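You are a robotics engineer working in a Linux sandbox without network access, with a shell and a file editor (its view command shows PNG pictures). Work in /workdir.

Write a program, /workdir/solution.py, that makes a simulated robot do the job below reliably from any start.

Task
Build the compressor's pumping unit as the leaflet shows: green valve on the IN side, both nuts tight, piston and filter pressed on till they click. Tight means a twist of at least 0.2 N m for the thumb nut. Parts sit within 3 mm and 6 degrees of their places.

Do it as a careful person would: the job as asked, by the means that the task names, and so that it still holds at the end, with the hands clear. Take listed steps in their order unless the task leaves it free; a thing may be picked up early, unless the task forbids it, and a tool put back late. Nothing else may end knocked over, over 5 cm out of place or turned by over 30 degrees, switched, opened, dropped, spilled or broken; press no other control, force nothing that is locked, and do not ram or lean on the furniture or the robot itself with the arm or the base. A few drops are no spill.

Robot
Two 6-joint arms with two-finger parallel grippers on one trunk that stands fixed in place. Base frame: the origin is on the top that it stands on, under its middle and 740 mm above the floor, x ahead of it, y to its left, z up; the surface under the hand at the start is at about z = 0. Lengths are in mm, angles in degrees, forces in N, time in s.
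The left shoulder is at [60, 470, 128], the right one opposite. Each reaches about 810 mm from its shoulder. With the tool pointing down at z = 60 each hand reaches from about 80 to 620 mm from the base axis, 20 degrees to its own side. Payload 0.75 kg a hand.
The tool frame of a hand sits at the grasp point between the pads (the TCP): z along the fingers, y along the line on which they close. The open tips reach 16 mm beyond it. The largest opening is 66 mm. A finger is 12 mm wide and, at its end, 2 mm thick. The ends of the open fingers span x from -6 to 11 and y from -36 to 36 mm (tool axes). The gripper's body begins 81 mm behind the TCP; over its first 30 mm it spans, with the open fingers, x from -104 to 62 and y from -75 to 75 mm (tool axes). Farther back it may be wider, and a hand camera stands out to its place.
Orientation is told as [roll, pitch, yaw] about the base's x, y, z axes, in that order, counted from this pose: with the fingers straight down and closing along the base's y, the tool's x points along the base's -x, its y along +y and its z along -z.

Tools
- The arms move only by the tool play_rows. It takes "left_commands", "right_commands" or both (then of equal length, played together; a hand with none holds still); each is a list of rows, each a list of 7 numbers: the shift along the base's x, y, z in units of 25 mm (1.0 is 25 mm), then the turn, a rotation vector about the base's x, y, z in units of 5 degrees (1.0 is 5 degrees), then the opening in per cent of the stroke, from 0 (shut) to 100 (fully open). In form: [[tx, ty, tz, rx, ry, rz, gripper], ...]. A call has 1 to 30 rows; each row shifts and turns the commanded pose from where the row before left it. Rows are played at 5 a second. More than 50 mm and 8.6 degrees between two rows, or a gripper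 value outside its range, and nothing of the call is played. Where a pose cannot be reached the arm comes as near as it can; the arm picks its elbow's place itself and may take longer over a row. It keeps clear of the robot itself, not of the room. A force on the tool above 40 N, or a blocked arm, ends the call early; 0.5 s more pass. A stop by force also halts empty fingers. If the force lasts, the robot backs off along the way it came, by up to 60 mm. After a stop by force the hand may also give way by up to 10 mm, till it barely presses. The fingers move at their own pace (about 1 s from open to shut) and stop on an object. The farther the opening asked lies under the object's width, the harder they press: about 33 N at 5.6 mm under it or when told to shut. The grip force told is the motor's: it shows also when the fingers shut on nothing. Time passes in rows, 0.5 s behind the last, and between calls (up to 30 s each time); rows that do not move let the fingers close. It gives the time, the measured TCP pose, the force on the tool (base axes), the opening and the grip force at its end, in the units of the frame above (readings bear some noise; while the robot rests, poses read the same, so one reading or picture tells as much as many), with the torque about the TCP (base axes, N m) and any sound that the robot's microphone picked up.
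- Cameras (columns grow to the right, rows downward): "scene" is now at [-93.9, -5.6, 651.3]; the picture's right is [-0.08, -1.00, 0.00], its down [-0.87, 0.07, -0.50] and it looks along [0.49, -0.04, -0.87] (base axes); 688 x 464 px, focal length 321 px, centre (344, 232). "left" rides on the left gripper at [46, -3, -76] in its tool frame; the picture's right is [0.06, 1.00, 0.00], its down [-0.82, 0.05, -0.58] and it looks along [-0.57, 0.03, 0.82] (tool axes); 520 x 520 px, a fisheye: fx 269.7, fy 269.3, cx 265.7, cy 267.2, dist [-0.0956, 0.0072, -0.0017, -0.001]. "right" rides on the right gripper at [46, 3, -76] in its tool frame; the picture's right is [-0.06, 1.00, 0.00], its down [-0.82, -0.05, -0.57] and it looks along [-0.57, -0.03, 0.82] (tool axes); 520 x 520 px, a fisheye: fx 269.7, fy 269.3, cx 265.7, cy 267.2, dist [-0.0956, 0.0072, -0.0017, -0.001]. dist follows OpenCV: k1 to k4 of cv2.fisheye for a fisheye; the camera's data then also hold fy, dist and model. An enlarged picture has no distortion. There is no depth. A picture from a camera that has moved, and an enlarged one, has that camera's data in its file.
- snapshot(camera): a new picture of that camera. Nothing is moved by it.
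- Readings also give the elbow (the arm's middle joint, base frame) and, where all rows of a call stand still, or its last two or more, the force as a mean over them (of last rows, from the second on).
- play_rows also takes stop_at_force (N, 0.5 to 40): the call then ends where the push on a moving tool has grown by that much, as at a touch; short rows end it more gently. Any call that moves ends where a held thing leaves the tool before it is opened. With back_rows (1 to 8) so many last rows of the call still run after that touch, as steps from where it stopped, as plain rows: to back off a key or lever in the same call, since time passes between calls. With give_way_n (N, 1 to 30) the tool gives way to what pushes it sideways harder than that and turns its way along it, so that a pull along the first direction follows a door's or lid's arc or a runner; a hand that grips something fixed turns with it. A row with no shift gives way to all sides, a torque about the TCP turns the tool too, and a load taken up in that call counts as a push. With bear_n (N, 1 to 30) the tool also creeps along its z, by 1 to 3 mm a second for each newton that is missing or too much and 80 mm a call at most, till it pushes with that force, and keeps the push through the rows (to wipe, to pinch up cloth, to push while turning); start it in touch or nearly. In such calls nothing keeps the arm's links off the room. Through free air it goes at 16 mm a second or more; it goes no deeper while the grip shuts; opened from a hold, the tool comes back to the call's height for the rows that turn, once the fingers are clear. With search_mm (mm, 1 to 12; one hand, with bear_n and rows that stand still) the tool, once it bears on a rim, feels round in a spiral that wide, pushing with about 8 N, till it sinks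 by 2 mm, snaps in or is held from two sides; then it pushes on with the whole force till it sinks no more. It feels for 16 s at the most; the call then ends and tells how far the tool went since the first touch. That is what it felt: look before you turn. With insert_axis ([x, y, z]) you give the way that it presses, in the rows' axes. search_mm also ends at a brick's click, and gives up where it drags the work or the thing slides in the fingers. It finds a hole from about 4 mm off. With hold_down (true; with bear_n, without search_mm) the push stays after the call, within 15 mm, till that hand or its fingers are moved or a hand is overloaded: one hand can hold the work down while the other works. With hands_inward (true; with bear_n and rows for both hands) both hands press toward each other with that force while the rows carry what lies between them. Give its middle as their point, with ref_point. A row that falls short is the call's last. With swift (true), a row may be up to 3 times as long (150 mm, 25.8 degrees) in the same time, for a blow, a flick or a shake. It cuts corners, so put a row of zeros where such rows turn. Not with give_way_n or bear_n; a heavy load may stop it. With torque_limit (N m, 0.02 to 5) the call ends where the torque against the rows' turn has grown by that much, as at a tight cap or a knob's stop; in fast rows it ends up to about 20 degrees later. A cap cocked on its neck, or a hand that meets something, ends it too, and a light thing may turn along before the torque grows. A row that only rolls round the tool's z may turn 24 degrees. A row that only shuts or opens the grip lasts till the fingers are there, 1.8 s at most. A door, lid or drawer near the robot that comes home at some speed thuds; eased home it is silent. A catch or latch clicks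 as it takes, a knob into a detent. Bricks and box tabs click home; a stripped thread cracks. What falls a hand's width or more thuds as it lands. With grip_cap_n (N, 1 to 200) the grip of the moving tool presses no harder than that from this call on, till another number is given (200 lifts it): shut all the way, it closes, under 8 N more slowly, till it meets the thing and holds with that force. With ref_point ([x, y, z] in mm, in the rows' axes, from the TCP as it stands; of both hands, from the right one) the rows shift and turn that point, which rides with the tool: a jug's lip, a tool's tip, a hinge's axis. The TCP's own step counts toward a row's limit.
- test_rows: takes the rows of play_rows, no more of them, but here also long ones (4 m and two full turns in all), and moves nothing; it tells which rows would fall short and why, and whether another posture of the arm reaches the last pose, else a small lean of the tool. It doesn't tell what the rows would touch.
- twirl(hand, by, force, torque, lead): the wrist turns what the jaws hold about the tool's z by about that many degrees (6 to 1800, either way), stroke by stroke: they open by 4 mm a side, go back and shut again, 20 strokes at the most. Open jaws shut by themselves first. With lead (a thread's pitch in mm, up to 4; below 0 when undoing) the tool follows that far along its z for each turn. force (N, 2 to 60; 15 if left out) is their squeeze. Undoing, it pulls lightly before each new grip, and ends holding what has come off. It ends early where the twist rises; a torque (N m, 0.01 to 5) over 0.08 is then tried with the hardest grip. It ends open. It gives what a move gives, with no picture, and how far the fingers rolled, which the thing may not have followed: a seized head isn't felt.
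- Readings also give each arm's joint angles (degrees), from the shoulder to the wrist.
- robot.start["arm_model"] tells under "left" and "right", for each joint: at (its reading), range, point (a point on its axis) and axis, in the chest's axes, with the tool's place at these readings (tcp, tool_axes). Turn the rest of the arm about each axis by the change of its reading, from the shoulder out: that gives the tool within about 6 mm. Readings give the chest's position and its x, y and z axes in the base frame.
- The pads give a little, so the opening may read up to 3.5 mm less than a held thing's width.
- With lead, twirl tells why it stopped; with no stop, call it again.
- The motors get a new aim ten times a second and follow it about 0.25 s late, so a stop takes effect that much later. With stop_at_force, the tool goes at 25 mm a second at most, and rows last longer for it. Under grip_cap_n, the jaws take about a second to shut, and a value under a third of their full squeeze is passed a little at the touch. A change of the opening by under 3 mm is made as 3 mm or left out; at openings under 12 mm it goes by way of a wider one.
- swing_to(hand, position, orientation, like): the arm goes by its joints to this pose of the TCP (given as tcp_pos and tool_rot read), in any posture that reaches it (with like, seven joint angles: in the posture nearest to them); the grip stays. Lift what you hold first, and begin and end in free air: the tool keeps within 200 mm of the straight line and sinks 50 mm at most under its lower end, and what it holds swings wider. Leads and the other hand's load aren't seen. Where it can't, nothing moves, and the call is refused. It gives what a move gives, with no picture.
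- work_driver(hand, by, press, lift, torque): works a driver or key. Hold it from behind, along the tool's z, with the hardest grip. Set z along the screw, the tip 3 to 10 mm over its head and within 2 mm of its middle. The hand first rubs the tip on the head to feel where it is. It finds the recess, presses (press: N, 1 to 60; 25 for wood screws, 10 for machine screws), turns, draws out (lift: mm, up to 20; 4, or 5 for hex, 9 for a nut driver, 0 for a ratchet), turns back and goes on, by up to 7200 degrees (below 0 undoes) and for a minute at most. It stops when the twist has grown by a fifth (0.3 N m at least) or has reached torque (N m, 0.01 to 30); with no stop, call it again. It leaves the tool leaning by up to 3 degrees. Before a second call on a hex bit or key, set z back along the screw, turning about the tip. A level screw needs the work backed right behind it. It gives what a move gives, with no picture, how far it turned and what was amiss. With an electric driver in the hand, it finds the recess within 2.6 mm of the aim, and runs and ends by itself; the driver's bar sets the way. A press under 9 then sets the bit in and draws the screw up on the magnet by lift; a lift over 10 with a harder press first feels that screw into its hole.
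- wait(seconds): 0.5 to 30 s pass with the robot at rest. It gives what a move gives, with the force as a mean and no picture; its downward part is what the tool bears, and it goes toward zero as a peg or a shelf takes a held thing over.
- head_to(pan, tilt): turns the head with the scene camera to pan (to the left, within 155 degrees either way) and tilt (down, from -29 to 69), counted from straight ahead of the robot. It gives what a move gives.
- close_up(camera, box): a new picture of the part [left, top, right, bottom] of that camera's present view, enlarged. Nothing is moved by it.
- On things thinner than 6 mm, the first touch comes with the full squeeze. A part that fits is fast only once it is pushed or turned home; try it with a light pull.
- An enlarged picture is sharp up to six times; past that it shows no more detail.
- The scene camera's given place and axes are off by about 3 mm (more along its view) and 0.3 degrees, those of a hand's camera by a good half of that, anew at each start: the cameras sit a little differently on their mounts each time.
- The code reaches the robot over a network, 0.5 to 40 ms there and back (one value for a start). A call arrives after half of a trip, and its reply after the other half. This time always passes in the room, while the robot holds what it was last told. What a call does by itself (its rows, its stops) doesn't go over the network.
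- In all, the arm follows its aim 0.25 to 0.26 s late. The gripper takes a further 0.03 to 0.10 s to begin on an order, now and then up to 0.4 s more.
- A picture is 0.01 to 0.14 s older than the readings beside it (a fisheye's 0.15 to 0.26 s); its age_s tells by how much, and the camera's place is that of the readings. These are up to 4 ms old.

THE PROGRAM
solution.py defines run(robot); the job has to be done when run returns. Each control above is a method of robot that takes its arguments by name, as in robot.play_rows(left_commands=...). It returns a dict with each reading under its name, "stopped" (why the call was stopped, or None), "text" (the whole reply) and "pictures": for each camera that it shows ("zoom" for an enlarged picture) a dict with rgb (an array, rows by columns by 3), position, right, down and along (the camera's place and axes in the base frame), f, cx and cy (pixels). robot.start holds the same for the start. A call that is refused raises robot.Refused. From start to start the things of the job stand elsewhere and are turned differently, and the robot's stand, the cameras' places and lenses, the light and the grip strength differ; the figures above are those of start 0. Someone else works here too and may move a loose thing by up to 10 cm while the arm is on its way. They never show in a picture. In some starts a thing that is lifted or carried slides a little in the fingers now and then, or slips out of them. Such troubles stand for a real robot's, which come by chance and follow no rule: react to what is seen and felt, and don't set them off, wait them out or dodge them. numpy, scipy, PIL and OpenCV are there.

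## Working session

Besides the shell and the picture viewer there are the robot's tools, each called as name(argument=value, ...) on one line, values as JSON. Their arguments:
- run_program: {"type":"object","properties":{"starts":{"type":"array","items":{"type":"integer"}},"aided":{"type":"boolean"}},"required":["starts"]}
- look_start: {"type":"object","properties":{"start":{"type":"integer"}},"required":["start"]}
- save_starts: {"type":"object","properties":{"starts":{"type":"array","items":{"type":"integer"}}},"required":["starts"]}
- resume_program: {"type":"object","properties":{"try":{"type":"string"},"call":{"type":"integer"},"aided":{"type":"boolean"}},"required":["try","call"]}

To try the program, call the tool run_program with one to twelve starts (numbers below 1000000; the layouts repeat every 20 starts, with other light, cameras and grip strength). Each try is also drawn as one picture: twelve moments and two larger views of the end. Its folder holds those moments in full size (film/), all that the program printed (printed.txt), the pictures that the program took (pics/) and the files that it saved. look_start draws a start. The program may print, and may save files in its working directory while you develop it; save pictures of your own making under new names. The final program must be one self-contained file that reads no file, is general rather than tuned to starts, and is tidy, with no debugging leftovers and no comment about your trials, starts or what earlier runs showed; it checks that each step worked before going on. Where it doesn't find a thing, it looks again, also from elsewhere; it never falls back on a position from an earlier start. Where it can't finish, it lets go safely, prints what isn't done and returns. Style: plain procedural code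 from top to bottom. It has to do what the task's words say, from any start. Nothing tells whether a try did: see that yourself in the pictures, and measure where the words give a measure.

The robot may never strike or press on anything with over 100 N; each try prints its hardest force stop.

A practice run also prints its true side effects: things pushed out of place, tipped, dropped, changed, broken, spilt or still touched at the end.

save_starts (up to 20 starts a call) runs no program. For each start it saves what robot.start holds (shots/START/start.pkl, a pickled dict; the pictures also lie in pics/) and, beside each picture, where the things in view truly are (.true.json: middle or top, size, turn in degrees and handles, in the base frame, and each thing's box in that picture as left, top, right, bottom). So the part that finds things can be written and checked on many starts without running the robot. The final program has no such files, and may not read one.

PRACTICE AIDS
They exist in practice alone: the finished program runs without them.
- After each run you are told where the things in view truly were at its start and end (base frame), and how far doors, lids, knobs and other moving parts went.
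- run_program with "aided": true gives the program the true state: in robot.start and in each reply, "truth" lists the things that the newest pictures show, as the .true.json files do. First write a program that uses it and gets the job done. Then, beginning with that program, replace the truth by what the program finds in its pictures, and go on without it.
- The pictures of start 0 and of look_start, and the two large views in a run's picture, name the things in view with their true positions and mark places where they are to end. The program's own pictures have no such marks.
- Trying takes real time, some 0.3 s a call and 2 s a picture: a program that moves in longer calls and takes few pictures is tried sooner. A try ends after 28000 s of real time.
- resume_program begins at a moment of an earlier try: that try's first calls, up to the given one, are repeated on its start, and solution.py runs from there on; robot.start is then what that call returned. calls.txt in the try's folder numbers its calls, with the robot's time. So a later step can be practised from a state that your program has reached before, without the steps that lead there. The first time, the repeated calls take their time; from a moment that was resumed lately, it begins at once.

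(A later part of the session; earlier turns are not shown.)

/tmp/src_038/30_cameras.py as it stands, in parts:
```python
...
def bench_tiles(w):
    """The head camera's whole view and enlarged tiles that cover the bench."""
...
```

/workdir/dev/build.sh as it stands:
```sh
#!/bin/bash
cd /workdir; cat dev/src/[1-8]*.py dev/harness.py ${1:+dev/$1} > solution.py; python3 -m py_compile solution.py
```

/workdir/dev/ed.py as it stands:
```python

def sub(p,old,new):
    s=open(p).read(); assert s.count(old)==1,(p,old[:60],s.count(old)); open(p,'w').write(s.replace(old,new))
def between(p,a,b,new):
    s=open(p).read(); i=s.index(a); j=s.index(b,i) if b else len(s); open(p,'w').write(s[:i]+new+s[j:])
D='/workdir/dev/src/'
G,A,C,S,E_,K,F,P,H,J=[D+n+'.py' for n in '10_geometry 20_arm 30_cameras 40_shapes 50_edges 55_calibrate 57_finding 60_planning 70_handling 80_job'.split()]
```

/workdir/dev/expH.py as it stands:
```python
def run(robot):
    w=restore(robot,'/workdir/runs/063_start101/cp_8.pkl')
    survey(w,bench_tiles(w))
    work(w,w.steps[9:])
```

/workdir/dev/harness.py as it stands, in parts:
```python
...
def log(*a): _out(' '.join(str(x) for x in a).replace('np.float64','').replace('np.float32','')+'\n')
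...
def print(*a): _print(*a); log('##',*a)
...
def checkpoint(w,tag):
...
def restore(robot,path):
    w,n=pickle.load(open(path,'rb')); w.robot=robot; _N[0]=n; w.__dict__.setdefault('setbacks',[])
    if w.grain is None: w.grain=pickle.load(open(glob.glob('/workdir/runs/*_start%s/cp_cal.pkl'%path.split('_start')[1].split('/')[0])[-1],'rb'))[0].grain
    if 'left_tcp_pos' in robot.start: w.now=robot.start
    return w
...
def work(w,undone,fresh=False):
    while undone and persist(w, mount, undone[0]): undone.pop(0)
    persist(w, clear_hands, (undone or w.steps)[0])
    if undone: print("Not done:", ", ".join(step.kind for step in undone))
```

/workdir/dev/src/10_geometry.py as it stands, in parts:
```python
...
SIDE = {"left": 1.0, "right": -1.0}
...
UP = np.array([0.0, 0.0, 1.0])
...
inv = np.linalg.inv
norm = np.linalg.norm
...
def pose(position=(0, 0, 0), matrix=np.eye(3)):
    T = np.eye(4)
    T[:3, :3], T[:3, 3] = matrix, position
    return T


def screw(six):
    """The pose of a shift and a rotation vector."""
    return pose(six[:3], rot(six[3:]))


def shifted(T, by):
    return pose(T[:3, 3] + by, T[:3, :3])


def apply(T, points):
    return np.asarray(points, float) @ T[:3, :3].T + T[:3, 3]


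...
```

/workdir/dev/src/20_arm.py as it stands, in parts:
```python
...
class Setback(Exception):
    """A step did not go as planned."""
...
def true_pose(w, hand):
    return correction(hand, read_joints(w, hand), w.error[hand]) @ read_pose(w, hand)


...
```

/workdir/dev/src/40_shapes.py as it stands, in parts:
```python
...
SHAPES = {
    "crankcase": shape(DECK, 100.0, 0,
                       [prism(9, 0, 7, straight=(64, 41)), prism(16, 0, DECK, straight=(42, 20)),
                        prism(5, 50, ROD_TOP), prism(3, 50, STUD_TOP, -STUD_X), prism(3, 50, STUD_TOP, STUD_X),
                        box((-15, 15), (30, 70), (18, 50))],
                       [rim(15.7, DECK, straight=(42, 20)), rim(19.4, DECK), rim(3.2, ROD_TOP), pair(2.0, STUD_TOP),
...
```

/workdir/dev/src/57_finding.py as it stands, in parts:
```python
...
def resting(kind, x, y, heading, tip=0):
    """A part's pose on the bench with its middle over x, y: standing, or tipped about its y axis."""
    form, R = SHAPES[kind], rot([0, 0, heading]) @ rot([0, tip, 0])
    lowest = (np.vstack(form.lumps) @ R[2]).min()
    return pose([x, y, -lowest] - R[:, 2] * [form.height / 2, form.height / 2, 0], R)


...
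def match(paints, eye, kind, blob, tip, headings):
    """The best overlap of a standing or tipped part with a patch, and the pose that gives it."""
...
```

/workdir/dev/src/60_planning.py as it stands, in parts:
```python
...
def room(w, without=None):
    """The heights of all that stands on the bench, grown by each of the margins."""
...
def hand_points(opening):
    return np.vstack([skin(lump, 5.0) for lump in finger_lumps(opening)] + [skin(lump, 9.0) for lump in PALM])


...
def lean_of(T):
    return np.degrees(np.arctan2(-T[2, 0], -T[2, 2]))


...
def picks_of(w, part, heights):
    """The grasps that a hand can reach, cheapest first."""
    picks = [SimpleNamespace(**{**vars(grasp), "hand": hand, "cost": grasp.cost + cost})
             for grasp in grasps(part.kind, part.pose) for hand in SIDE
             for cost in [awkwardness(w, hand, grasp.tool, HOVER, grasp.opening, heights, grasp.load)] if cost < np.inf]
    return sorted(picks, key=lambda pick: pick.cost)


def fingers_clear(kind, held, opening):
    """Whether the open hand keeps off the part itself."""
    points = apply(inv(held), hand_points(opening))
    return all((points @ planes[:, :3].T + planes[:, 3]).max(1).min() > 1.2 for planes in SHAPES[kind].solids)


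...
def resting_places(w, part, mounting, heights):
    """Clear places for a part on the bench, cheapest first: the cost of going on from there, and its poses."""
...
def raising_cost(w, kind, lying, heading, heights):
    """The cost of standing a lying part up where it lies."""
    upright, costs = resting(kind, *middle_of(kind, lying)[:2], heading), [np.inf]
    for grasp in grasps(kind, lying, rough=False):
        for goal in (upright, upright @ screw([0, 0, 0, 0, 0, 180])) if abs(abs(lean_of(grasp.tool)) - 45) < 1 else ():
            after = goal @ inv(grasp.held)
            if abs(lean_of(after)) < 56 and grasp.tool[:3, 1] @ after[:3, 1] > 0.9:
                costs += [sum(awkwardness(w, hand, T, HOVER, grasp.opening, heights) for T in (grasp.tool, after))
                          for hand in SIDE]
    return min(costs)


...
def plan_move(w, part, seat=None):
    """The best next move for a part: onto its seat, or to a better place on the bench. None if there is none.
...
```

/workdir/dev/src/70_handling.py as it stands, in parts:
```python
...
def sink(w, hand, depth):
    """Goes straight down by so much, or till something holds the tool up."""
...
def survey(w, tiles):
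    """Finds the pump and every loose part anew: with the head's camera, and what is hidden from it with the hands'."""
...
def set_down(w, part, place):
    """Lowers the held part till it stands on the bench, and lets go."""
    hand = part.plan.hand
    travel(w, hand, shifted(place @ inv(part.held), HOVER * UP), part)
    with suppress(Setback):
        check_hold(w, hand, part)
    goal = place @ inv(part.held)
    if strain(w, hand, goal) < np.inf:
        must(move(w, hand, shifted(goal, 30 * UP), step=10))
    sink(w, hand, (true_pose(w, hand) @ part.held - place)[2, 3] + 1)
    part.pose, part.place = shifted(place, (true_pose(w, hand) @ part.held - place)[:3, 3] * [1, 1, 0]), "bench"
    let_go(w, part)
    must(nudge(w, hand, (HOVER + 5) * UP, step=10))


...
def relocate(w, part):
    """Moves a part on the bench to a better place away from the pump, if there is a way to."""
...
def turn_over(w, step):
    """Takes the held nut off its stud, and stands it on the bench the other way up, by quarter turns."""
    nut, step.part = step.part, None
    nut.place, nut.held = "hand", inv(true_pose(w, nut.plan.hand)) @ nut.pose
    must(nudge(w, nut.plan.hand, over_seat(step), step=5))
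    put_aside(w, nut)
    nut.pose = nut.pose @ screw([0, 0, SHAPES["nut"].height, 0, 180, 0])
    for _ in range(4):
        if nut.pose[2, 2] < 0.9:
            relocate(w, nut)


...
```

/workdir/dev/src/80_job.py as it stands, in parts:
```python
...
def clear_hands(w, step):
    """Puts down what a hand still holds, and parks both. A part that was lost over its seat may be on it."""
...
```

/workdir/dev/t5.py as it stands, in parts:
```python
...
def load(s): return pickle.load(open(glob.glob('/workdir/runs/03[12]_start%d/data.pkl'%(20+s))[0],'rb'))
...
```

resume_program(try="063_start101", call=374)

```text
start 101: the program ran to its end; ended at 1005 s after 274 calls; force stops 16, the hardest at 60 N; side effects: pump nut0 is still touched; picture: runs/066_start101/film.png
truly, at the start (base frame, mm): cylinder liner middle [87.0, 198.0, 25.0], turned -176.0 degrees; finned cylinder middle [393.0, 225.0, 23.0], turned -110.0 degrees; valve plate middle [259.0, 354.0, 5.0], turned 2.0 degrees; inlet valve middle [202.0, -225.0, 10.0], turned 93.0 degrees; outlet valve middle [391.0, -127.0, 10.0], turned -68.0 degrees; cylinder head middle [420.0, -9.0, 18.0], turned 176.0 degrees; black spacer middle [432.0, -102.0, 4.0], turned -64.0 degrees; black spacer middle [387.0, 61.0, 4.0], turned 120.0 degrees; piston middle [423.0, 367.0, 14.0], turned 152.0 degrees; thumb nut middle [298.0, -59.0, 7.0], turned 39.0 degrees; thumb nut middle [373.0, -171.0, 7.0], turned -155.0 degrees; intake filter middle [337.0, -261.0, 15.0], turned 168.0 degrees; pump crankcase middle [280.0, 80.0, 81.0], turned -90.0 degrees; leaflet middle [605.0, 98.0, 133.0], turned -97.0 degrees
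truly, at the end (base frame, mm): finned cylinder middle [270.0, 82.0, 89.0], turned -89.0 degrees; valve plate middle [269.0, 81.0, 117.0], turned -90.0 degrees; cylinder head middle [269.0, 81.0, 140.0], turned -90.0 degrees; black spacer middle [269.0, 48.0, 150.0], turned -41.0 degrees; black spacer middle [269.0, 115.0, 150.0], turned -75.0 degrees; thumb nut middle [311.0, 326.0, 7.0], turned 120.0 degrees; thumb nut middle [373.0, -171.0, 7.0], turned -155.0 degrees; intake filter middle [337.0, -261.0, 15.0], turned 168.0 degrees; pump crankcase middle [279.0, 81.0, 81.0], turned -90.0 degrees; leaflet middle [605.0, 98.0, 133.0], turned -97.0 degrees; regulator bonnet middle [355.0, 720.0, 32.0], turned -90.0 degrees; pressure gauge middle [240.0, 723.0, 43.0], turned -90.0 degrees
Trouble with the nut: stopped in row 2 (left hand): the force on the tool passed its limit at 52 N (th
Trouble with the nut: stopped in row 2 (left hand): the force on the tool passed its limit at 42 N (th
Trouble with the nut: stopped in row 2 (left hand): the force on the tool passed its limit at 60 N (th
Trouble with the nut: stopped in row 2 (left hand): the force on the tool passed its limit at 54 N (th
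Trouble with the nut: stopped in row 1 (left hand): the force on the tool passed its limit at 41 N (th
Trouble with the nut: stopped in row 2 (left hand): the force on the tool passed its limit at 46 N (th
Trouble with the nut: stopped in row 2 (left hand): the force on the tool passed its limit at 53 N (th
Trouble with the nut: stopped in row 2 (left hand): the force on the tool passed its limit at 53 N (th
Trouble with the nut: stopped in row 2 (left hand): the force on the tool passed its limit at 55 N (th
Trouble with the nut: stopped in row 2 (left hand): the force on the tool passed its limit at 47 N (th
Trouble with the nut: stopped in row 2 (left hand): the force on the tool passed its limit at 47 N (th
Trouble with the nut: stopped in row 2 (left hand): the force on the tool passed its limit at 52 N (th
Trouble with the nut: stopped in row 2 (left hand): the force on the tool passed its limit at 47 N (th
Trouble with the nut: stopped in row 2 (left hand): the force on the tool passed its limit at 46 N (th
Trouble with the nut: stopped in row 2 (left hand): the force on the tool passed its limit at 44 N (th
Trouble with the nut: stopped in row 2 (left hand): the force on the tool passed its limit at 43 N (th
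Not done: nut, nut, filter
```

```bash
cd /workdir; grep -v -E "settle|locate nut" runs/066_start101/log.txt | cut -c1-200 | head -60
```

```text
survey cra[271  79] nut[ 375 -173] nut[358 -24] fil[ 316 -258]L missing []
nut left leans 5/5 cost 0.1/2.1 True 300  t 611.4 call 358
  gripped 24.8 26.4 [-0.3  0.3 -0.4]
[1]  fit crankcase [-0.  -1.   0.5] [-0.  -0.   0.2] [0.83, 0.79] 178
[2]  fit nut [ 0.  -0.7  0.2] [-0.2 -0.2 -0. ] [0.97] 146
  sink 9>8.4 left -0.9 [-1.3, -1.0, 2.8]
  foot at [0.2 1.  3.6]
  twist 0.00 z 161.1 [ 3.9  0.6 15.1] 24.8 26.7 
  twist 0.00 z 159.5 [ 1.8  2.  17.5] 24.5 32.6 
  twist 0.00 z 157.7 [ 2.  1. 15.] 24.6 32.6 
  twist 0.02 z 156.1 [ 2.9  0.6 15.2] 24.8 27.6 
  twist 0.00 z 155.1 [ 1.9  0.6 16.8] 24.9 26.4 
  twist 0.00 z 154.6 [ 2.7  0.2 16.3] 24.8 33.1 
  twist 0.00 z 154.7 [ 2.7  0.2 16.2] 24.9 27.0 
  twist 0.00 z 154.7 [ 2.4  0.3 16. ] 24.6 32.2 
  twist 0.00 z 154.7 [ 3.1 -0.3 16.2] 24.8 27.1 
  twist 0.00 z 154.7 [ 2.7  0.1 16.8] 24.6 32.1 
  twist 0.00 z 154.7 [ 2.   1.  15.9] 24.8 27.4 
[14]  fit nut [1.1 0.3 0.1] [-0.1  0.3 -0. ] [0.95] 151
  >> 486 play_rows stopped in row 2 (left hand): the force on the tool passed its limit at 52 N (the readings are from after the 
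## Trouble with the nut: stopped in row 2 (left hand): the force on the tool passed its limit at 52 N (th
[15]  fit nut [0. 0. 0.] [0.1 0.  0. ] [0.94] 149
  >> 495 play_rows stopped in row 2 (left hand): the force on the tool passed its limit at 42 N (the readings are from after the 
## Trouble with the nut: stopped in row 2 (left hand): the force on the tool passed its limit at 42 N (th
[16]  fit nut [-1.4  0.3 -0.1] [ 0.1  0.7 -0. ] [0.93] 151
  >> 505 play_rows stopped in row 2 (left hand): the force on the tool passed its limit at 60 N (the readings are from after the 
## Trouble with the nut: stopped in row 2 (left hand): the force on the tool passed its limit at 60 N (th
[17]  fit nut [-0.   0.  -0.1] [0.3 0.1 0. ] [0.95] 151
  >> 514 play_rows stopped in row 2 (left hand): the force on the tool passed its limit at 54 N (the readings are from after the 
## Trouble with the nut: stopped in row 2 (left hand): the force on the tool passed its limit at 54 N (th
[18]  fit nut [-0.1 -0.  -0.1] [-0.1  0.5 -0. ] [0.96] 150
  >> 524 play_rows stopped in row 1 (left hand): the force on the tool passed its limit at 41 N (the readings are from after the 
## Trouble with the nut: stopped in row 1 (left hand): the force on the tool passed its limit at 41 N (th
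[19]  fit nut [0.  0.  0.1] [-0.1  0.   0. ] [0.95] 150
  >> 533 play_rows stopped in row 2 (left hand): the force on the tool passed its limit at 46 N (the readings are from after the 
## Trouble with the nut: stopped in row 2 (left hand): the force on the tool passed its limit at 46 N (th
[20]  fit nut [-0.  0.  0.] [ 0.  0. -0.] [0.96] 151
  >> 542 play_rows stopped in row 2 (left hand): the force on the tool passed its limit at 53 N (the readings are from after the 
## Trouble with the nut: stopped in row 2 (left hand): the force on the tool passed its limit at 53 N (th
[21]  fit nut [-0.  -0.  -0.1] [ 0.1  0.1 -0. ] [0.98] 150
  >> 551 play_rows stopped in row 2 (left hand): the force on the tool passed its limit at 53 N (the readings are from after the 
## Trouble with the nut: stopped in row 2 (left hand): the force on the tool passed its limit at 53 N (th
[22]  fit nut [-0.  -0.  -0.1] [-0.1  0.3 -0. ] [0.93] 150
  >> 560 play_rows stopped in row 2 (left hand): the force on the tool passed its limit at 55 N (the readings are from after the 
## Trouble with the nut: stopped in row 2 (left hand): the force on the tool passed its limit at 55 N (th
[23]  fit nut [0.  0.  0.1] [-0.2 -0.1  0. ] [0.96] 150
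  >> 569 play_rows stopped in row 2 (left hand): the force on the tool passed its limit at 47 N (the readings are from after the 
## Trouble with the nut: stopped in row 2 (left hand): the force on the tool passed its limit at 47 N (th
[24]  fit nut [-0.   0.  -0.1] [-0.1  0.2  0. ] [0.95] 149
  >> 578 play_rows stopped in row 2 (left hand): the force on the tool passed its limit at 47 N (the readings are from after the 
## Trouble with the nut: stopped in row 2 (left hand): the force on the tool passed its limit at 47 N (th
[25]  fit nut [-0.1 -0.   0.1] [-0.2 -0.1 -0. ] [0.96] 151
  >> 587 play_rows stopped in row 2 (left hand): the force on the tool passed its limit at 52 N (the readings are from after the 
## Trouble with the nut: stopped in row 2 (left hand): the force on the tool passed its limit at 52 N (th
[26]  fit nut [-0.   0.  -0.1] [0.  0.2 0. ] [0.95] 150
  >> 596 play_rows stopped in row 2 (left hand): the force on the tool passed its limit at 47 N (the readings are from after the 
## Trouble with the nut: stopped in row 2 (left hand): the force on the tool passed its limit at 47 N (th
[27]  fit nut [-0.  0.  0.] [ 0. -0.  0.] [0.97] 150
  >> 605 play_rows stopped in row 2 (left hand): the force on the tool passed its limit at 46 N (the readings are from after the 
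## Trouble with the nut: stopped in row 2 (left hand): the force on the tool passed its limit at 46 N (th
```

View /workdir/runs/066_start101/film.png

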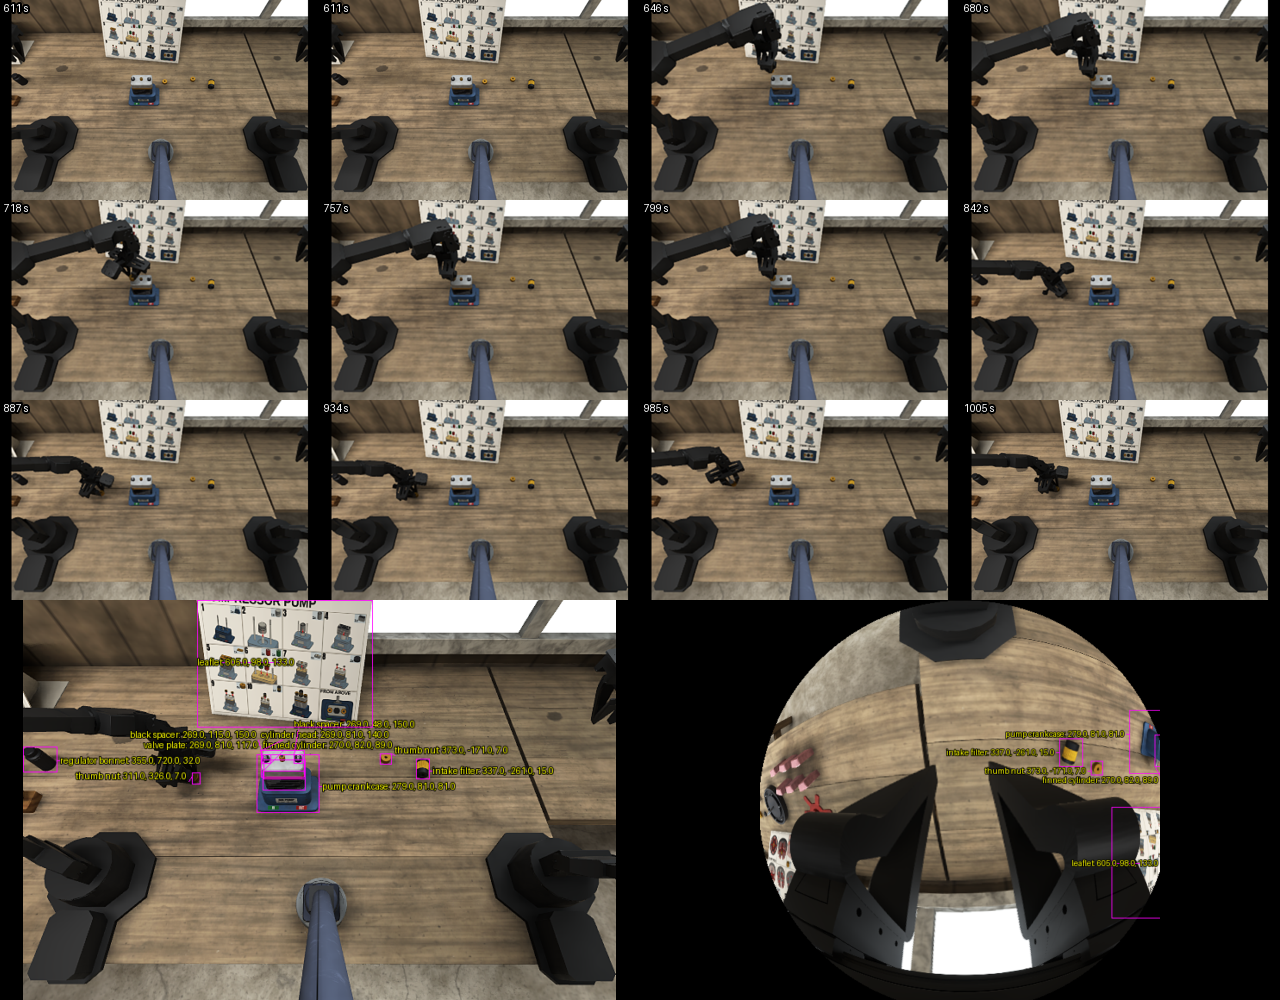

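```bash
cd /workdir; python3 - <<'E'
exec(open('/workdir/dev/ed.py').read())
sub(H,'''    sink(w, hand, (true_pose(w, hand) @ part.held - place)[2, 3] + 1)
    part.pose, part.place = shifted(place, (true_pose(w, hand) @ part.held - place)[:3, 3] * [1, 1, 0]), "bench"
''','''    tips = apply(true_pose(w, hand), hand_points(round(w.now[hand + "_opening"])))[:, 2].min()
    with suppress(Setback):
        sink(w, hand, min((true_pose(w, hand) @ part.held - place)[2, 3] + 1, tips - 2))
    off = (true_pose(w, hand) @ part.held - place)[:3, 3]
    log('  down at', off, 'tips were %.1f' % tips)  #D
    if off[2] > 12:
        raise Setback("the %s cannot be set down" % part.kind)
    part.pose, part.place = shifted(place, off * [1, 1, 0]), "bench"
''')
sub(H,'"""Lowers the held part till it stands on the bench, and lets go."""','"""Lowers the held part till it stands on the bench, or the fingertips nearly do, and lets go."""')
sub(H,'''    nut, step.part = step.part, None
''','''    checkpoint(w, 'flip')  #D
    nut, step.part = step.part, None
''')
E
dev/build.sh expH.py
```

```text
(no output)
```

resume_program(try="063_start101", call=374)

```text
start 101: the program ran to its end; ended at 1707 s after 677 calls; force stops 0; side effects: none; picture: runs/067_start101/film.png
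truly, at the start (base frame, mm): cylinder liner middle [87.0, 198.0, 25.0], turned -176.0 degrees; finned cylinder middle [393.0, 225.0, 23.0], turned -110.0 degrees; valve plate middle [259.0, 354.0, 5.0], turned 2.0 degrees; inlet valve middle [202.0, -225.0, 10.0], turned 93.0 degrees; outlet valve middle [391.0, -127.0, 10.0], turned -68.0 degrees; cylinder head middle [420.0, -9.0, 18.0], turned 176.0 degrees; black spacer middle [432.0, -102.0, 4.0], turned -64.0 degrees; black spacer middle [387.0, 61.0, 4.0], turned 120.0 degrees; piston middle [423.0, 367.0, 14.0], turned 152.0 degrees; thumb nut middle [298.0, -59.0, 7.0], turned 39.0 degrees; thumb nut middle [373.0, -171.0, 7.0], turned -155.0 degrees; intake filter middle [337.0, -261.0, 15.0], turned 168.0 degrees; pump crankcase middle [280.0, 80.0, 81.0], turned -90.0 degrees; leaflet middle [605.0, 98.0, 133.0], turned -97.0 degrees
truly, at the end (base frame, mm): finned cylinder middle [269.0, 82.0, 89.0], turned -89.0 degrees; valve plate middle [269.0, 81.0, 117.0], turned -90.0 degrees; cylinder head middle [268.0, 81.0, 140.0], turned -90.0 degrees; black spacer middle [269.0, 48.0, 150.0], turned -41.0 degrees; black spacer middle [268.0, 116.0, 150.0], turned 43.0 degrees; thumb nut middle [679.0, 908.0, 13.0], turned 113.0 degrees; thumb nut middle [373.0, -171.0, 7.0], turned -155.0 degrees; intake filter middle [337.0, -261.0, 15.0], turned 168.0 degrees; pressure gauge middle [240.0, 723.0, 43.0], turned -90.0 degrees; regulator bonnet middle [355.0, 720.0, 32.0], turned -90.0 degrees; wooden stand middle [240.0, 775.0, 11.0], turned -90.0 degrees; blue coupler middle [240.0, 827.0, 34.0], turned -90.0 degrees
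Trouble with the nut: stopped in row 5 (left hand): the held thing left the tool; the commanded pose i
Trouble with the nut: the nut is not where it was
Trouble with the nut: the nut does not get tight
Trouble with the nut: the nut does not get tight
Trouble with the nut: the nut does not get tight
Trouble with the nut: the nut does not get tight
Trouble with the nut: the nut is not where it was
Trouble with the nut: the nut is not on the pump
Not done: nut, nut, filter
```

```bash
cd /workdir; grep -v -E "settle|twist 0.0|fit crank|look for" runs/067_start101/log.txt | awk '!(/locate nut/ && $NF>0.9 && prev !~ /relocate|leans/){print} {prev=$0}' | cut -c1-180 | head -90
```

```text
survey cra[271  79] nut[ 375 -173] nut[358 -24] fil[ 316 -258]L missing []
nut left leans 5/5 cost 0.1/2.1 True 300  t 611.4 call 358
[0]  locate nut [0.3 0.5 0.6] 1.0
  gripped 24.8 26.3 [ 1.9  1.7 -3.2]
  >> 367 play_rows stopped in row 5 (left hand): the held thing left the tool; the commanded pose is now the measured one
## Trouble with the nut: stopped in row 5 (left hand): the held thing left the tool; the commanded pose i
survey cra[271  79] nut[ 375 -173] nut[393 -11] fil[ 316 -258]L missing []
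nut left leans 5/5 cost 0.4/2.5 True 300  t 649.3 call 380
[1]  locate nut [0.2 0.5 0.4] 0.99
  gripped 24.9 26.3 [ 1.2  0.4 -0.3]
[3]  fit nut [ 0.  -0.6  0.2] [-0.3  0.   0. ] [0.95] 149
  sink 9>8.9 left -1.3 [-0.4, -0.7, 2.7]
  foot at [-0.   0.5  3.2]
[4]  locate nut [ 0.4 -1.5 -1.4] 0.6
## Trouble with the nut: the nut is not where it was
survey cra[271  79] nut[ 375 -173] fil[ 316 -258]L missing []
[6]  seated 0.0 [-0.   0.8  0.3] 0.98 172
[7]  seated 6.0 [-0.   0.8 -5.6] 0.99 172
  sink left -6.1 [0.0, 0.5, 3.4]
== checkpoint flip call 524 t 887.1
[19]  fit nut [ 0.5 -0.3 -3.4] [0.4 0.3 0. ] [0.96] 147
  sink 9>7.9 16>16.0 8>5.0 3>2.2 left -0.9 [-3.7, 2.8, 19.7]
  down at [ 0.9 -0.1 -1.4] tips were 32.2
relocate nut None
relocate nut None
relocate nut None
## Trouble with the nut: the nut does not get tight
survey cra[271  79] nut[ 375 -173] nut[279 252] fil[ 316 -258]L missing []
nut left leans -0/0 cost 0.0/2.0 True 300  t 927.3 call 550
[20]  locate nut [0.  0.2 1.1] 1.0
  gripped 24.9 25.9 [-1.7 -0.6 -0.1]
[22]  fit nut [-0.1 -0.4 -0.3] [-0.2  0.   0. ] [0.96] 148
  sink 9>8.0 left -1.2 [1.0, -2.3, 2.4]
  foot at [-0.2  1.2  3.3]
[23]  locate nut [ 0.3 -0.8 -1.2] 0.63
[24]  locate nut [-0.1  1.1 -1.8] 0.78
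== checkpoint flip call 669 t 1123.8
[34]  fit nut [ 0.3 -0.3 -0.1] [0.1 0.2 0. ] [0.97] 152
  sink 9>9.2 16>16.2 4>2.7 left -1.0 [-1.8, 0.9, 8.9]
  down at [-0.8 -0.1  1.2] tips were 29.1
relocate nut None
relocate nut None
relocate nut None
## Trouble with the nut: the nut does not get tight
survey cra[271  79] nut[ 375 -173] nut[206 252] fil[ 316 -258]L missing []
nut left leans -0/0 cost 0.0/2.0 True 300  t 1162.4 call 694
[35]  locate nut [-0.2  0.2  0.9] 1.0
  gripped 25.1 26.8 [-0.3  0.5 -0.4]
[37]  fit nut [-0.1 -0.4  0.5] [-0.2 -0.  -0. ] [0.97] 151
  sink 9>8.8 left -2.3 [1.1, -1.2, 2.6]
  foot at [-0.2  0.8  2.2]
[38]  locate nut [-0.1 -1.4 -1.4] 0.63
[39]  locate nut [-0.3  1.5 -1.7] 0.81
== checkpoint flip call 812 t 1359.4
[49]  fit nut [ 0.4 -0.8 -0.6] [ 0.1 -0.1 -0. ] [0.95] 152
  sink 9>9.5 16>15.4 5>4.0 left -1.5 [-1.2, 0.7, 13.6]
  down at [-0.6 -0.1  1. ] tips were 29.4
relocate nut None
relocate nut None
relocate nut None
## Trouble with the nut: the nut does not get tight
survey cra[271  79] nut[ 375 -173] nut[278 287] fil[ 316 -258]L missing []
nut left leans -0/0 cost 0.0/2.1 True 300  t 1398.2 call 837
[50]  locate nut [-0.1  0.4  0.7] 1.0
  gripped 25.1 26.6 [-1.3 -0.4 -0.1]
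[52]  fit nut [-0.2 -0.4 -1.8] [-0.4  0.1 -0. ] [0.96] 143
  sink 9>9.2 left -2.0 [0.5, -0.7, 2.1]
  foot at [0.4 0.6 2.5]
[53]  locate nut [ 0.6 -1.1 -1.3] 0.6
[54]  locate nut [-1.2  1.3 -1.6] 0.74
== checkpoint flip call 958 t 1598.0
[64]  fit nut [1.2 0.4 0.2] [0.2 0.3 0. ] [0.98] 151
  sink 9>9.1 16>15.6 5>3.7 left -0.4 [-1.2, 2.7, 14.9]
  down at [ 0.1 -0.4  1.2] tips were 30.1
relocate nut None
relocate nut None
relocate nut None
## Trouble with the nut: the nut does not get tight
survey cra[270  80] nut[ 375 -173] nut[242 287] fil[ 316 -258]L missing []
nut left leans -0/0 cost 0.0/2.1 True 300  t 1636.4 call 983
[65]  locate nut [-0.2  0.4  0.9] 1.0
  gripped 25.1 26.6 [-1.3  0.9  0.6]
[67]  fit nut [-0.1 -0.2  0.2] [-0.1 -0.  -0. ] [0.96] 149
  sink 9>8.4 left -0.3 [0.1, -0.1, 1.9]
  foot at [-0.   0.2  4.2]
  >> 1003 play_rows thud
[68]  locate nut [ 2.5  2.3 -0. ] 0.19
## Trouble with the nut: the nut is not where it was
survey cra[270  80] nut[ 375 -173] fil[ 316 -258]L missing []
[70]  seated 0.0 [ 4.1 -0.7 -1.1] 0.2 172
```

View /workdir/runs/067_start101/film.png

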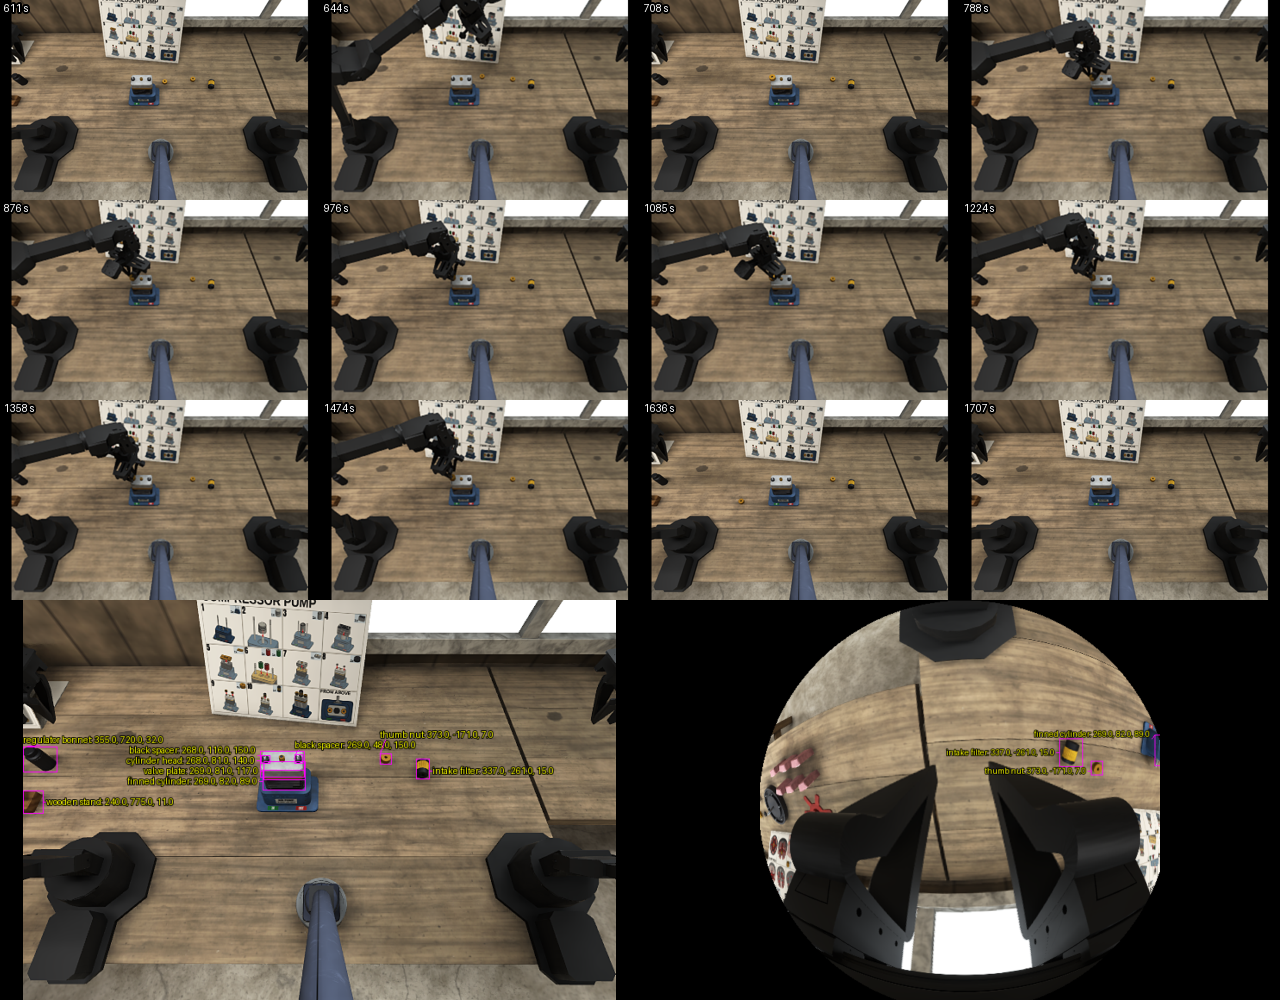

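```bash
cd /workdir/dev; cat lib.py | head -30; cat > tflip.py <<'E'
from lib import *
w,n=pickle.load(open('/workdir/runs/067_start101/cp_flip.pkl','rb'))
import lib
lib.robot_allows=lambda *a:True
plan_move.__globals__['robot_allows']=lambda *a:True
nut=w.steps[9].part; nut.place='bench'; nut.pose=resting('nut',279,252,0)@screw([0,0,13,0,180,0])
H=room(w,nut); picks=picks_of(w,nut,H)
print(len(picks),sorted({round(lean_of(p.tool)) for p in picks}), sorted({round(lean_of(p.tool)) for p in picks if fingers_clear('nut',p.held,p.opening)}))
places=resting_places(w,nut,dict.fromkeys(SIDE,0.),H); print(len(places),sum(len(p[1])==1 for p in places))
for _ in range(3):
    plan=plan_move(w,nut)
    if not plan: print(None);break
    print(plan.hand,lean_of(plan.tool),lean_of(plan.goal@inv(plan.held)),plan.goal[:3,2:].T,plan.cost,plan.total); nut.pose=plan.goal
    if nut.pose[2,2]>.9: break
E
python3 tflip.py
```

```text
import glob as _g
for _f in sorted(_g.glob('/workdir/dev/src/[1-8]*.py')): exec(compile(open(_f).read(),_f,'exec'))
import pickle,glob,sys,json,os
from util import montage,loadpic
np.set_printoptions(precision=2,suppress=True,linewidth=170)
def draw(view,edges,T=np.eye(4),col=(255,0,255),im=None,gamma=0.65):
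    if im is None: im=np.ascontiguousarray((255*(view.rgb/255.)**gamma).astype(np.uint8))
    for p in project(view,apply(T,edges[:,:3])): cv2.circle(im,(int(p[0]*16),int(p[1]*16)),14,col,-1,cv2.LINE_AA,4)
    return im
2440 [-45, -40, -35, -30, -25, -20, -15, -10, -5, 0, 5, 10, 15, 20, 25, 30, 35, 40, 45, 50, 55, 58, 61] [-45, -40, -35, -30, -25, -20, -15, -10, -5, 0, 5, 10, 15, 20, 25, 30, 35, 40, 45, 50, 55, 58, 61]
114 0
None
```

```bash
cd /workdir/dev; python3 - <<'E'
exec(open('/workdir/dev/ed.py').read())
sub(P,'''            after = goal @ inv(grasp.held)
''','''            after = shifted(goal @ inv(grasp.held), 4 * UP)
''')
E
time python3 tflip.py
```

```text
2440 [-45, -40, -35, -30, -25, -20, -15, -10, -5, 0, 5, 10, 15, 20, 25, 30, 35, 40, 45, 50, 55, 58, 61] [-45, -40, -35, -30, -25, -20, -15, -10, -5, 0, 5, 10, 15, 20, 25, 30, 35, 40, 45, 50, 55, 58, 61]
170 56
left -35.0 54.99999999999999 [[  0.87   0.5    0.  ]
 [344.37 284.75  12.84]] 1.0006682243493543 13.52723059011245
left 61.0 -29.000000000000004 [[  0.   0.   1.]
 [350. 288.   0.]] 3.421992312463991 6.383005151171751
real	0m31.307s
user	0m31.136s
sys	0m0.059s
```

```bash
cd /workdir; cat > dev/expH.py <<'E'
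def run(robot):
    w=restore(robot,'/workdir/runs/063_start101/cp_8.pkl')
    survey(w,bench_tiles(w))
    nut=min((p for p in w.parts if p.kind=='nut'),key=lambda p:norm(p.pose[:2,3]-[358,-24]))
    nut.pose = nut.pose @ screw([0, 0, SHAPES["nut"].height, 0, 180, 0])
    try:
        for _ in range(4):
            if nut.pose[2, 2] < 0.9:
                relocate(w, nut)
    except Setback as e: print(e)
    clear_hands(w,w.steps[9]); survey(w,bench_tiles(w))
    work(w,w.steps[9:])
E
dev/build.sh expH.py
```

```text
(no output)
```

resume_program(try="063_start101", call=374)

```text
start 101: the program ran to its end; ended at 1472 s after 444 calls; force stops 0; side effects: none; picture: runs/068_start101/film.png
truly, at the start (base frame, mm): cylinder liner middle [87.0, 198.0, 25.0], turned -176.0 degrees; finned cylinder middle [393.0, 225.0, 23.0], turned -110.0 degrees; valve plate middle [259.0, 354.0, 5.0], turned 2.0 degrees; inlet valve middle [202.0, -225.0, 10.0], turned 93.0 degrees; outlet valve middle [391.0, -127.0, 10.0], turned -68.0 degrees; cylinder head middle [420.0, -9.0, 18.0], turned 176.0 degrees; black spacer middle [432.0, -102.0, 4.0], turned -64.0 degrees; black spacer middle [387.0, 61.0, 4.0], turned 120.0 degrees; piston middle [423.0, 367.0, 14.0], turned 152.0 degrees; thumb nut middle [298.0, -59.0, 7.0], turned 39.0 degrees; thumb nut middle [373.0, -171.0, 7.0], turned -155.0 degrees; intake filter middle [337.0, -261.0, 15.0], turned 168.0 degrees; pump crankcase middle [280.0, 80.0, 81.0], turned -90.0 degrees; leaflet middle [605.0, 98.0, 133.0], turned -97.0 degrees
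truly, at the end (base frame, mm): finned cylinder middle [270.0, 81.0, 89.0], turned -90.0 degrees; valve plate middle [270.0, 80.0, 117.0], turned -91.0 degrees; cylinder head middle [270.0, 80.0, 140.0], turned -91.0 degrees; thumb nut middle [270.0, 115.0, 160.0], turned -16.0 degrees; thumb nut middle [270.0, 47.0, 160.0], turned -80.0 degrees; intake filter middle [270.0, 80.0, 168.0], turned 15.0 degrees; regulator bonnet middle [355.0, 720.0, 32.0], turned -90.0 degrees; wooden stand middle [240.0, 775.0, 11.0], turned -90.0 degrees
```

```bash
cd /workdir; grep -v -E "settle|twist 0.0|look for" runs/068_start101/log.txt | awk '!(/locate nut/ && $NF>0.9 && prev !~ /relocate|leans/){print} {prev=$0}' | cut -c1-150 | head -70
```

```text
survey cra[271  79] nut[ 375 -173] nut[358 -24] fil[ 316 -258]L missing []
relocate nut ('left', array([ 242. , -209.5,   12.8]), (0.0), True, -45)
[0]  locate nut [ 0.3  0.4 -0.3] 0.86
  gripped 25.1 27.0 [ 0.2  0.1 -1.7]
[1]  fit nut [-0.1  0.8 -0.2] [-0.7 -0.   0. ] [0.85] 87
  sink 9>7.1 16>19.0 8>5.0 3>0.1 3>-0.0 left 1.3 [1.0, -2.1, 7.0]
  down at [-0.5 -1.4  0.3] tips were 37.3
relocate nut ('right', array([ 206., -144.,    0.]), (1.0), False, -35)
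[2]  locate nut [-1.7 -1.1  0.6] 0.86
  gripped 24.8 32.9 [ 1.1 -0.1 -0.9]
[3]  fit nut [ 0.5 -0.3 -0.6] [ 0.1 -0.2 -0.2] [0.85] 135
  sink 9>8.7 16>15.6 10>6.6 3>0.1 3>0.4 left 0.5 [-2.2, -7.8, 20.0]
  down at [-0.9 -0.7 -0.4] tips were 34.6
survey cra[271  79] nut[ 204 -145] nut[ 375 -173] fil[ 316 -258]L missing []
nut left leans 20/20 cost 0.6/4.4 True 300  t 733.8 call 415
[4]  locate nut [0.4 0.6 0.6] 0.97
  gripped 25.1 26.6 [-0.7 -0.5 -1. ]
[5]  fit crankcase [ 0.1 -1.   0.4] [-0.  -0.   0.1] [0.88] 166
[6]  fit nut [ 0.1  0.2 -0.2] [-0.3 -0.1 -0. ] [0.96] 152
  sink 9>5.5 4>0.2 4>0.3 left 1.5 [1.6, -3.4, 18.2]
  foot at [0.2 0.9 6. ]
  >> 513 play_rows stopped in row 9 (left hand): the torque grew by the amount asked; the commanded pose is now the measured one
  twist 0.12 z 154.9 [ 3.8 -0.7 18.2] 24.8 32.9 
  twist 0.29 z 154.8 [ 4.6 -0.4 20.7] 24.6 33.2 
  twist 0.32 z 154.7 [ 4.1 -0.7 17.3] 24.9 27.6 
  twist 0.32 z 154.6 [ 4.5 -0.9 17.5] 24.9 33.4 
[17]  seated 0.0 [-0.2  0.1  0.4] 0.97 174
== checkpoint 9 call 561 t 1070.1
nut right leans -0/0 cost 0.0/5.8 [206. -72.   0.]   t 1083.0 call 565
[18]  locate nut [-0.1 -0.1  0.6] 0.97
  gripped 25.1 27.1 [ 0.9  0.6 -0.7]
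[19]  fit nut [-0.  -0.  -0.3] [-0.  0. -0.] [0.95] 152
  sink 9>9.8 16>16.2 7>4.7 left 0.7 [-0.5, -2.0, 11.0]
  down at [-0.7 -0.8  0.3] tips were 33.4
nut left leans -5/-5 cost 0.1/2.2 True 300  t 1121.5 call 588
[20]  locate nut [ 0.3 -0.1  0.9] 0.99
  gripped 25.1 26.8 [-0.6  0.3 -2.9]
[21]  fit crankcase [-0.6 -0.4  0.1] [ 0.  -0.  -0.4] [0.78, 0.74] 143
[22]  fit nut [-0.  -0.2 -0. ] [-0.1 -0.2  0. ] [0.96] 156
  sink 9>5.7 4>0.1 3>0.1 left 1.4 [0.3, -0.3, 17.2]
  foot at [-0.2  0.2  5.9]
  >> 677 play_rows stopped in row 4 (left hand): the torque grew by the amount asked; the commanded pose is now the measured one
  twist 0.12 z 154.7 [ 2.1 -0.8 14.8] 25.1 26.8 
  twist 0.30 z 154.6 [ 1.4 -0.2 17.1] 24.8 33.1 
  twist 0.31 z 154.6 [ 2.5 -0.6 16. ] 24.9 33.0 
  twist 0.26 z 154.5 [ 3.2 -0.6 16.2] 24.9 32.7 
[33]  seated 0.0 [0.1 0.3 0.1] 0.96 171
== checkpoint 10 call 723 t 1352.7
filter right leans -30/60 cost 0.7/6.3 [206. -72.   0.]   t 1371.2 call 727
[34]  locate filter [ 0.4 -0.2  0.5] 0.93
  gripped 28.1 32.4 [ 0.7 -1.1 -0.6]
[35]  fit filter [-0.4  0.3  0.6] [ 1.5  2.2 -0.3] [0.9] 135
  sink 9>8.5 16>15.7 9>5.4 3>0.0 3>0.2 left 1.0 [-2.9, -7.0, 18.3]
  down at [-0.5  1.5  0.2] tips were 44.7
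filter left leans 5/5 cost 0.1/0.2 True   t 1414.5 call 751
[36]  locate filter [ 0.4 -0.3 -0. ] 0.85
  gripped 28.1 32.1 [ 1.4  1.9 -2.8]
[37]  fit crankcase [0.3 0.7 0.1] [ 0.  -0.  -0.6] [0.84] 212
[38]  fit filter [-0.3  1.3  0. ] [0.8 0.1 0. ] [0.96] 150
  sink 9>8.7 9>6.5 left 0.6 [1.2, -3.3, 11.8]
  foot at [-0.7 -0.7  0.6]
[39]  fit crankcase [ 0.  -0.1  0.2] [ 0. -0.  0.] [0.88] 211
  sink 8>4.0 4>0.1 4>0.1 left 1.8 [4.0, -4.7, 11.8]
  >> 786 play_rows snap
  press left 18 [-0.5  1.7 -0.8] [1.0, -2.3, 21.0] lean -0
[40]  seated 0.0 [ 0.  -0.8  0.5] 0.83 174
== checkpoint 11 call 789 t 1464.7
```

```bash
cd /workdir; python3 - <<'E'
import glob,re
ab={'piston':'pis','liner':'lin','finned cylinder':'fin','valve plate':'val','green valve':'gre','red valve':'red','head':'hea','spacer':'spa','nut':'nut','filter':'fil'}
for f in sorted(glob.glob('runs/0[3-6]*_start*/log.txt')):
    if f[5:8]>='064': continue
    last=None;pend=None
    for l in open(f):
        if l.startswith('survey'):
            if pend:
                g=lambda s:re.findall(ab[pend[0]]+r'(\[[^\]]*\]L?)',s or '')
                print(f[5:17],pend,g(last),'->',g(l)); pend=None
            last=l
        m=re.match(r'## Trouble with the ([a-z ]+): (.*)',l)
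        if m and 'left the tool' in m.group(2): pend=(m.group(1),m.group(2)[8:17])
E
```

```text
038_start47/ ('head', 'in row 7 ') ['[ 243 -174]'] -> ['[ 244 -182]']
039_start55/ ('valve plate', 'in row 5 ') ['[168 203]'] -> ['[166 205]']
039_start59/ ('finned cylinder', 'in row 7 ') ['[-14 224]'] -> ['[-16 226]']
045_start54/ ('nut', 'in row 7 ') ['[ 291 -249]', '[485 -34]'] -> ['[ 291 -249]']
052_start71/ ('finned cylinder', 'in row 14') ['[470  52]'] -> ['[208 198]']
052_start71/ ('nut', 'in row 1 ') ['[ 252 -205]', '[ 393 -243]'] -> ['[ 240 -199]', '[ 393 -243]']
052_start78/ ('piston', 'in row 7 ') ['[337   0]'] -> ['[347  -4]']
052_start78/ ('valve plate', 'in row 7 ') ['[229 245]'] -> ['[234 243]']
052_start78/ ('valve plate', 'in row 7 ') ['[234 243]'] -> ['[238 239]']
059_start62/ ('nut', 'in row 5 ') ['[437 -77]', '[ 339 -199]'] -> ['[ 339 -198]', '[385   0]']
059_start65/ ('valve plate', 'in row 4 ') ['[454 257]'] -> ['[462 223]']
059_start73/ ('nut', 'in row 5 ') ['[ 208 -143]', '[  85 -187]'] -> ['[ 208 -145]', '[  85 -187]']
063_start101 ('spacer', 'in row 3 ') ['[ 434 -104]', '[390  59]'] -> []
063_start101 ('nut', 'in row 5 ') ['[ 375 -173]', '[300 -61]'] -> ['[ 375 -173]', '[359 -24]']
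063_start103 ('valve plate', 'in row 4 ') ['[222 362]'] -> ['[211 370]']
063_start104 ('piston', 'in row 5 ') ['[ 36 286]'] -> ['[ 46 257]L']
063_start104 ('finned cylinder', 'in row 4 ') ['[159 238]'] -> ['[167 224]']
063_start104 ('head', 'in row 5 ') ['[ 238 -163]'] -> ['[276  39]']
```

```bash
cd /workdir; grep -E "^##|survey|checkpoint|leans" runs/063_start116/log.txt | cut -c1-200 | head -24; grep -E "^##|survey|checkpoint|leans" runs/052_start64/log.txt | cut -c1-260 | head -12
```

```text
survey cra[174 -18] nut[ -42 -271] nut[ 157 -371] spa[  75 -179] lin[327  12] hea[ 183 -218] val[ 49 314] gre[ 301 -263] fin[254 227] pis[160 231] red[ 250 -185] fil[  12 -158]L spa[271 -16] missing [
== checkpoint cal call 39 t 74.4
piston left leans 15/15 cost 0.2/2.0 True   t 74.4 call 40
== checkpoint 0 call 80 t 161.2
liner right leans 5/5 cost 0.0/1.1 True   t 172.5 call 84
== checkpoint 1 call 111 t 211.1
finned cylinder left leans 25/25 cost 0.7/2.9 True   t 220.1 call 115
== checkpoint 2 call 149 t 268.8
valve plate left leans -45/-45 cost 5.8/12.6 [ 314. -108.    0.]  rough t 268.8 call 150
## Trouble with the valve plate: the valve plate is not where it was
survey cra[173 -15] val[-32 257] nut[ 157 -371] nut[ -42 -271] spa[  75 -179] hea[ 183 -218] red[ 250 -185] gre[ 301 -263] fil[  12 -158]L spa[271 -16] missing []
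## Trouble with the valve plate: there is no valve plate that a hand can get at
survey cra[173 -15] val[-32 257] nut[ 157 -371] nut[ -42 -271] spa[  75 -179] hea[ 183 -218] gre[ 301 -263] red[ 250 -185] fil[  12 -158]L spa[271 -16] missing []
## Trouble with the valve plate: there is no valve plate that a hand can get at
survey cra[173 -15] val[-32 257] nut[ 157 -371] nut[ -42 -271] spa[  75 -179] hea[ 183 -218] gre[ 301 -263] red[ 250 -185] fil[  12 -158]L spa[271 -16] missing []
## Trouble with the valve plate: there is no valve plate that a hand can get at
survey cra[173 -15] val[-32 257] nut[ 157 -371] nut[ -42 -271] spa[  75 -179] hea[ 183 -218] gre[ 301 -263] red[ 250 -185] fil[  12 -158]L spa[271 -16] missing []
## Trouble with the valve plate: there is no valve plate that a hand can get at
survey cra[173 -15] val[-32 257] nut[ 157 -371] nut[ -42 -271] spa[  75 -179] hea[ 183 -218] gre[ 301 -263] red[ 250 -185] fil[  12 -158]L spa[272 -15] missing []
## Trouble with the valve plate: there is no valve plate that a hand can get at
survey cra[173 -15] val[-32 257] nut[ 157 -371] nut[ -42 -271] spa[  75 -179] hea[ 183 -218] gre[ 301 -263] red[ 250 -185] fil[  12 -158]L spa[271 -16] missing []
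## Trouble with the valve plate: there is no valve plate that a hand can get at
survey cra[173 -15] val[-32 257] nut[ 157 -371] spa[  75 -179] nut[ -42 -271] hea[ 183 -218] gre[ 301 -263] red[ 250 -185] fil[  12 -158]L spa[271 -16] missing []
## Trouble with the valve plate: there is no valve plate that a hand can get at
survey cra[116  31] val[255  75] nut[233 -68] fin[157 240] nut[ 418 -219] spa[ 17 125] spa[ -54 -199] hea[ 236 -163] gre[ 111 -220] pis[ 34 288] red[153 138] lin[196 360] fil[ 104 -284]L missing []
== checkpoint cal call 34 t 59.5
survey cra[148  30] nut[233 -68] fin[157 240] nut[ 418 -219] spa[ 17 125] val[278 288] spa[ -54 -199] hea[ 236 -163] gre[ 111 -220] pis[ 34 288] red[153 138] lin[196 360] fil[ 104 -284]L missing []
== checkpoint shifted call 77 t 143.7
piston left leans -20/-20 cost 0.5/2.9 True   t 143.7 call 78
## Trouble with the piston: the piston is not where it was
survey cra[148  30] nut[233 -68] fin[157 240] nut[ 418 -219] val[278 288] spa[ 17 125] spa[ -54 -199] hea[ 236 -163] pis[-53 335] gre[ 111 -220] lin[196 360] red[153 138] fil[ 104 -284]L missing []
## Trouble with the piston: there is no piston that a hand can get at
survey cra[148  30] nut[233 -68] fin[157 240] nut[ 418 -219] spa[ 17 125] val[278 288] spa[ -54 -199] hea[ 236 -163] pis[-53 335] gre[ 111 -220] red[153 138] lin[196 360] fil[ 104 -284]L missing []
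## Trouble with the piston: there is no piston that a hand can get at
survey cra[148  30] nut[233 -68] fin[157 240] nut[ 418 -219] spa[ 17 125] val[278 288] spa[ -54 -199] hea[ 236 -163] pis[-53 335] gre[ 111 -220] lin[196 360] red[153 138] fil[ 104 -284]L missing []
## Trouble with the piston: there is no piston that a hand can get at
```

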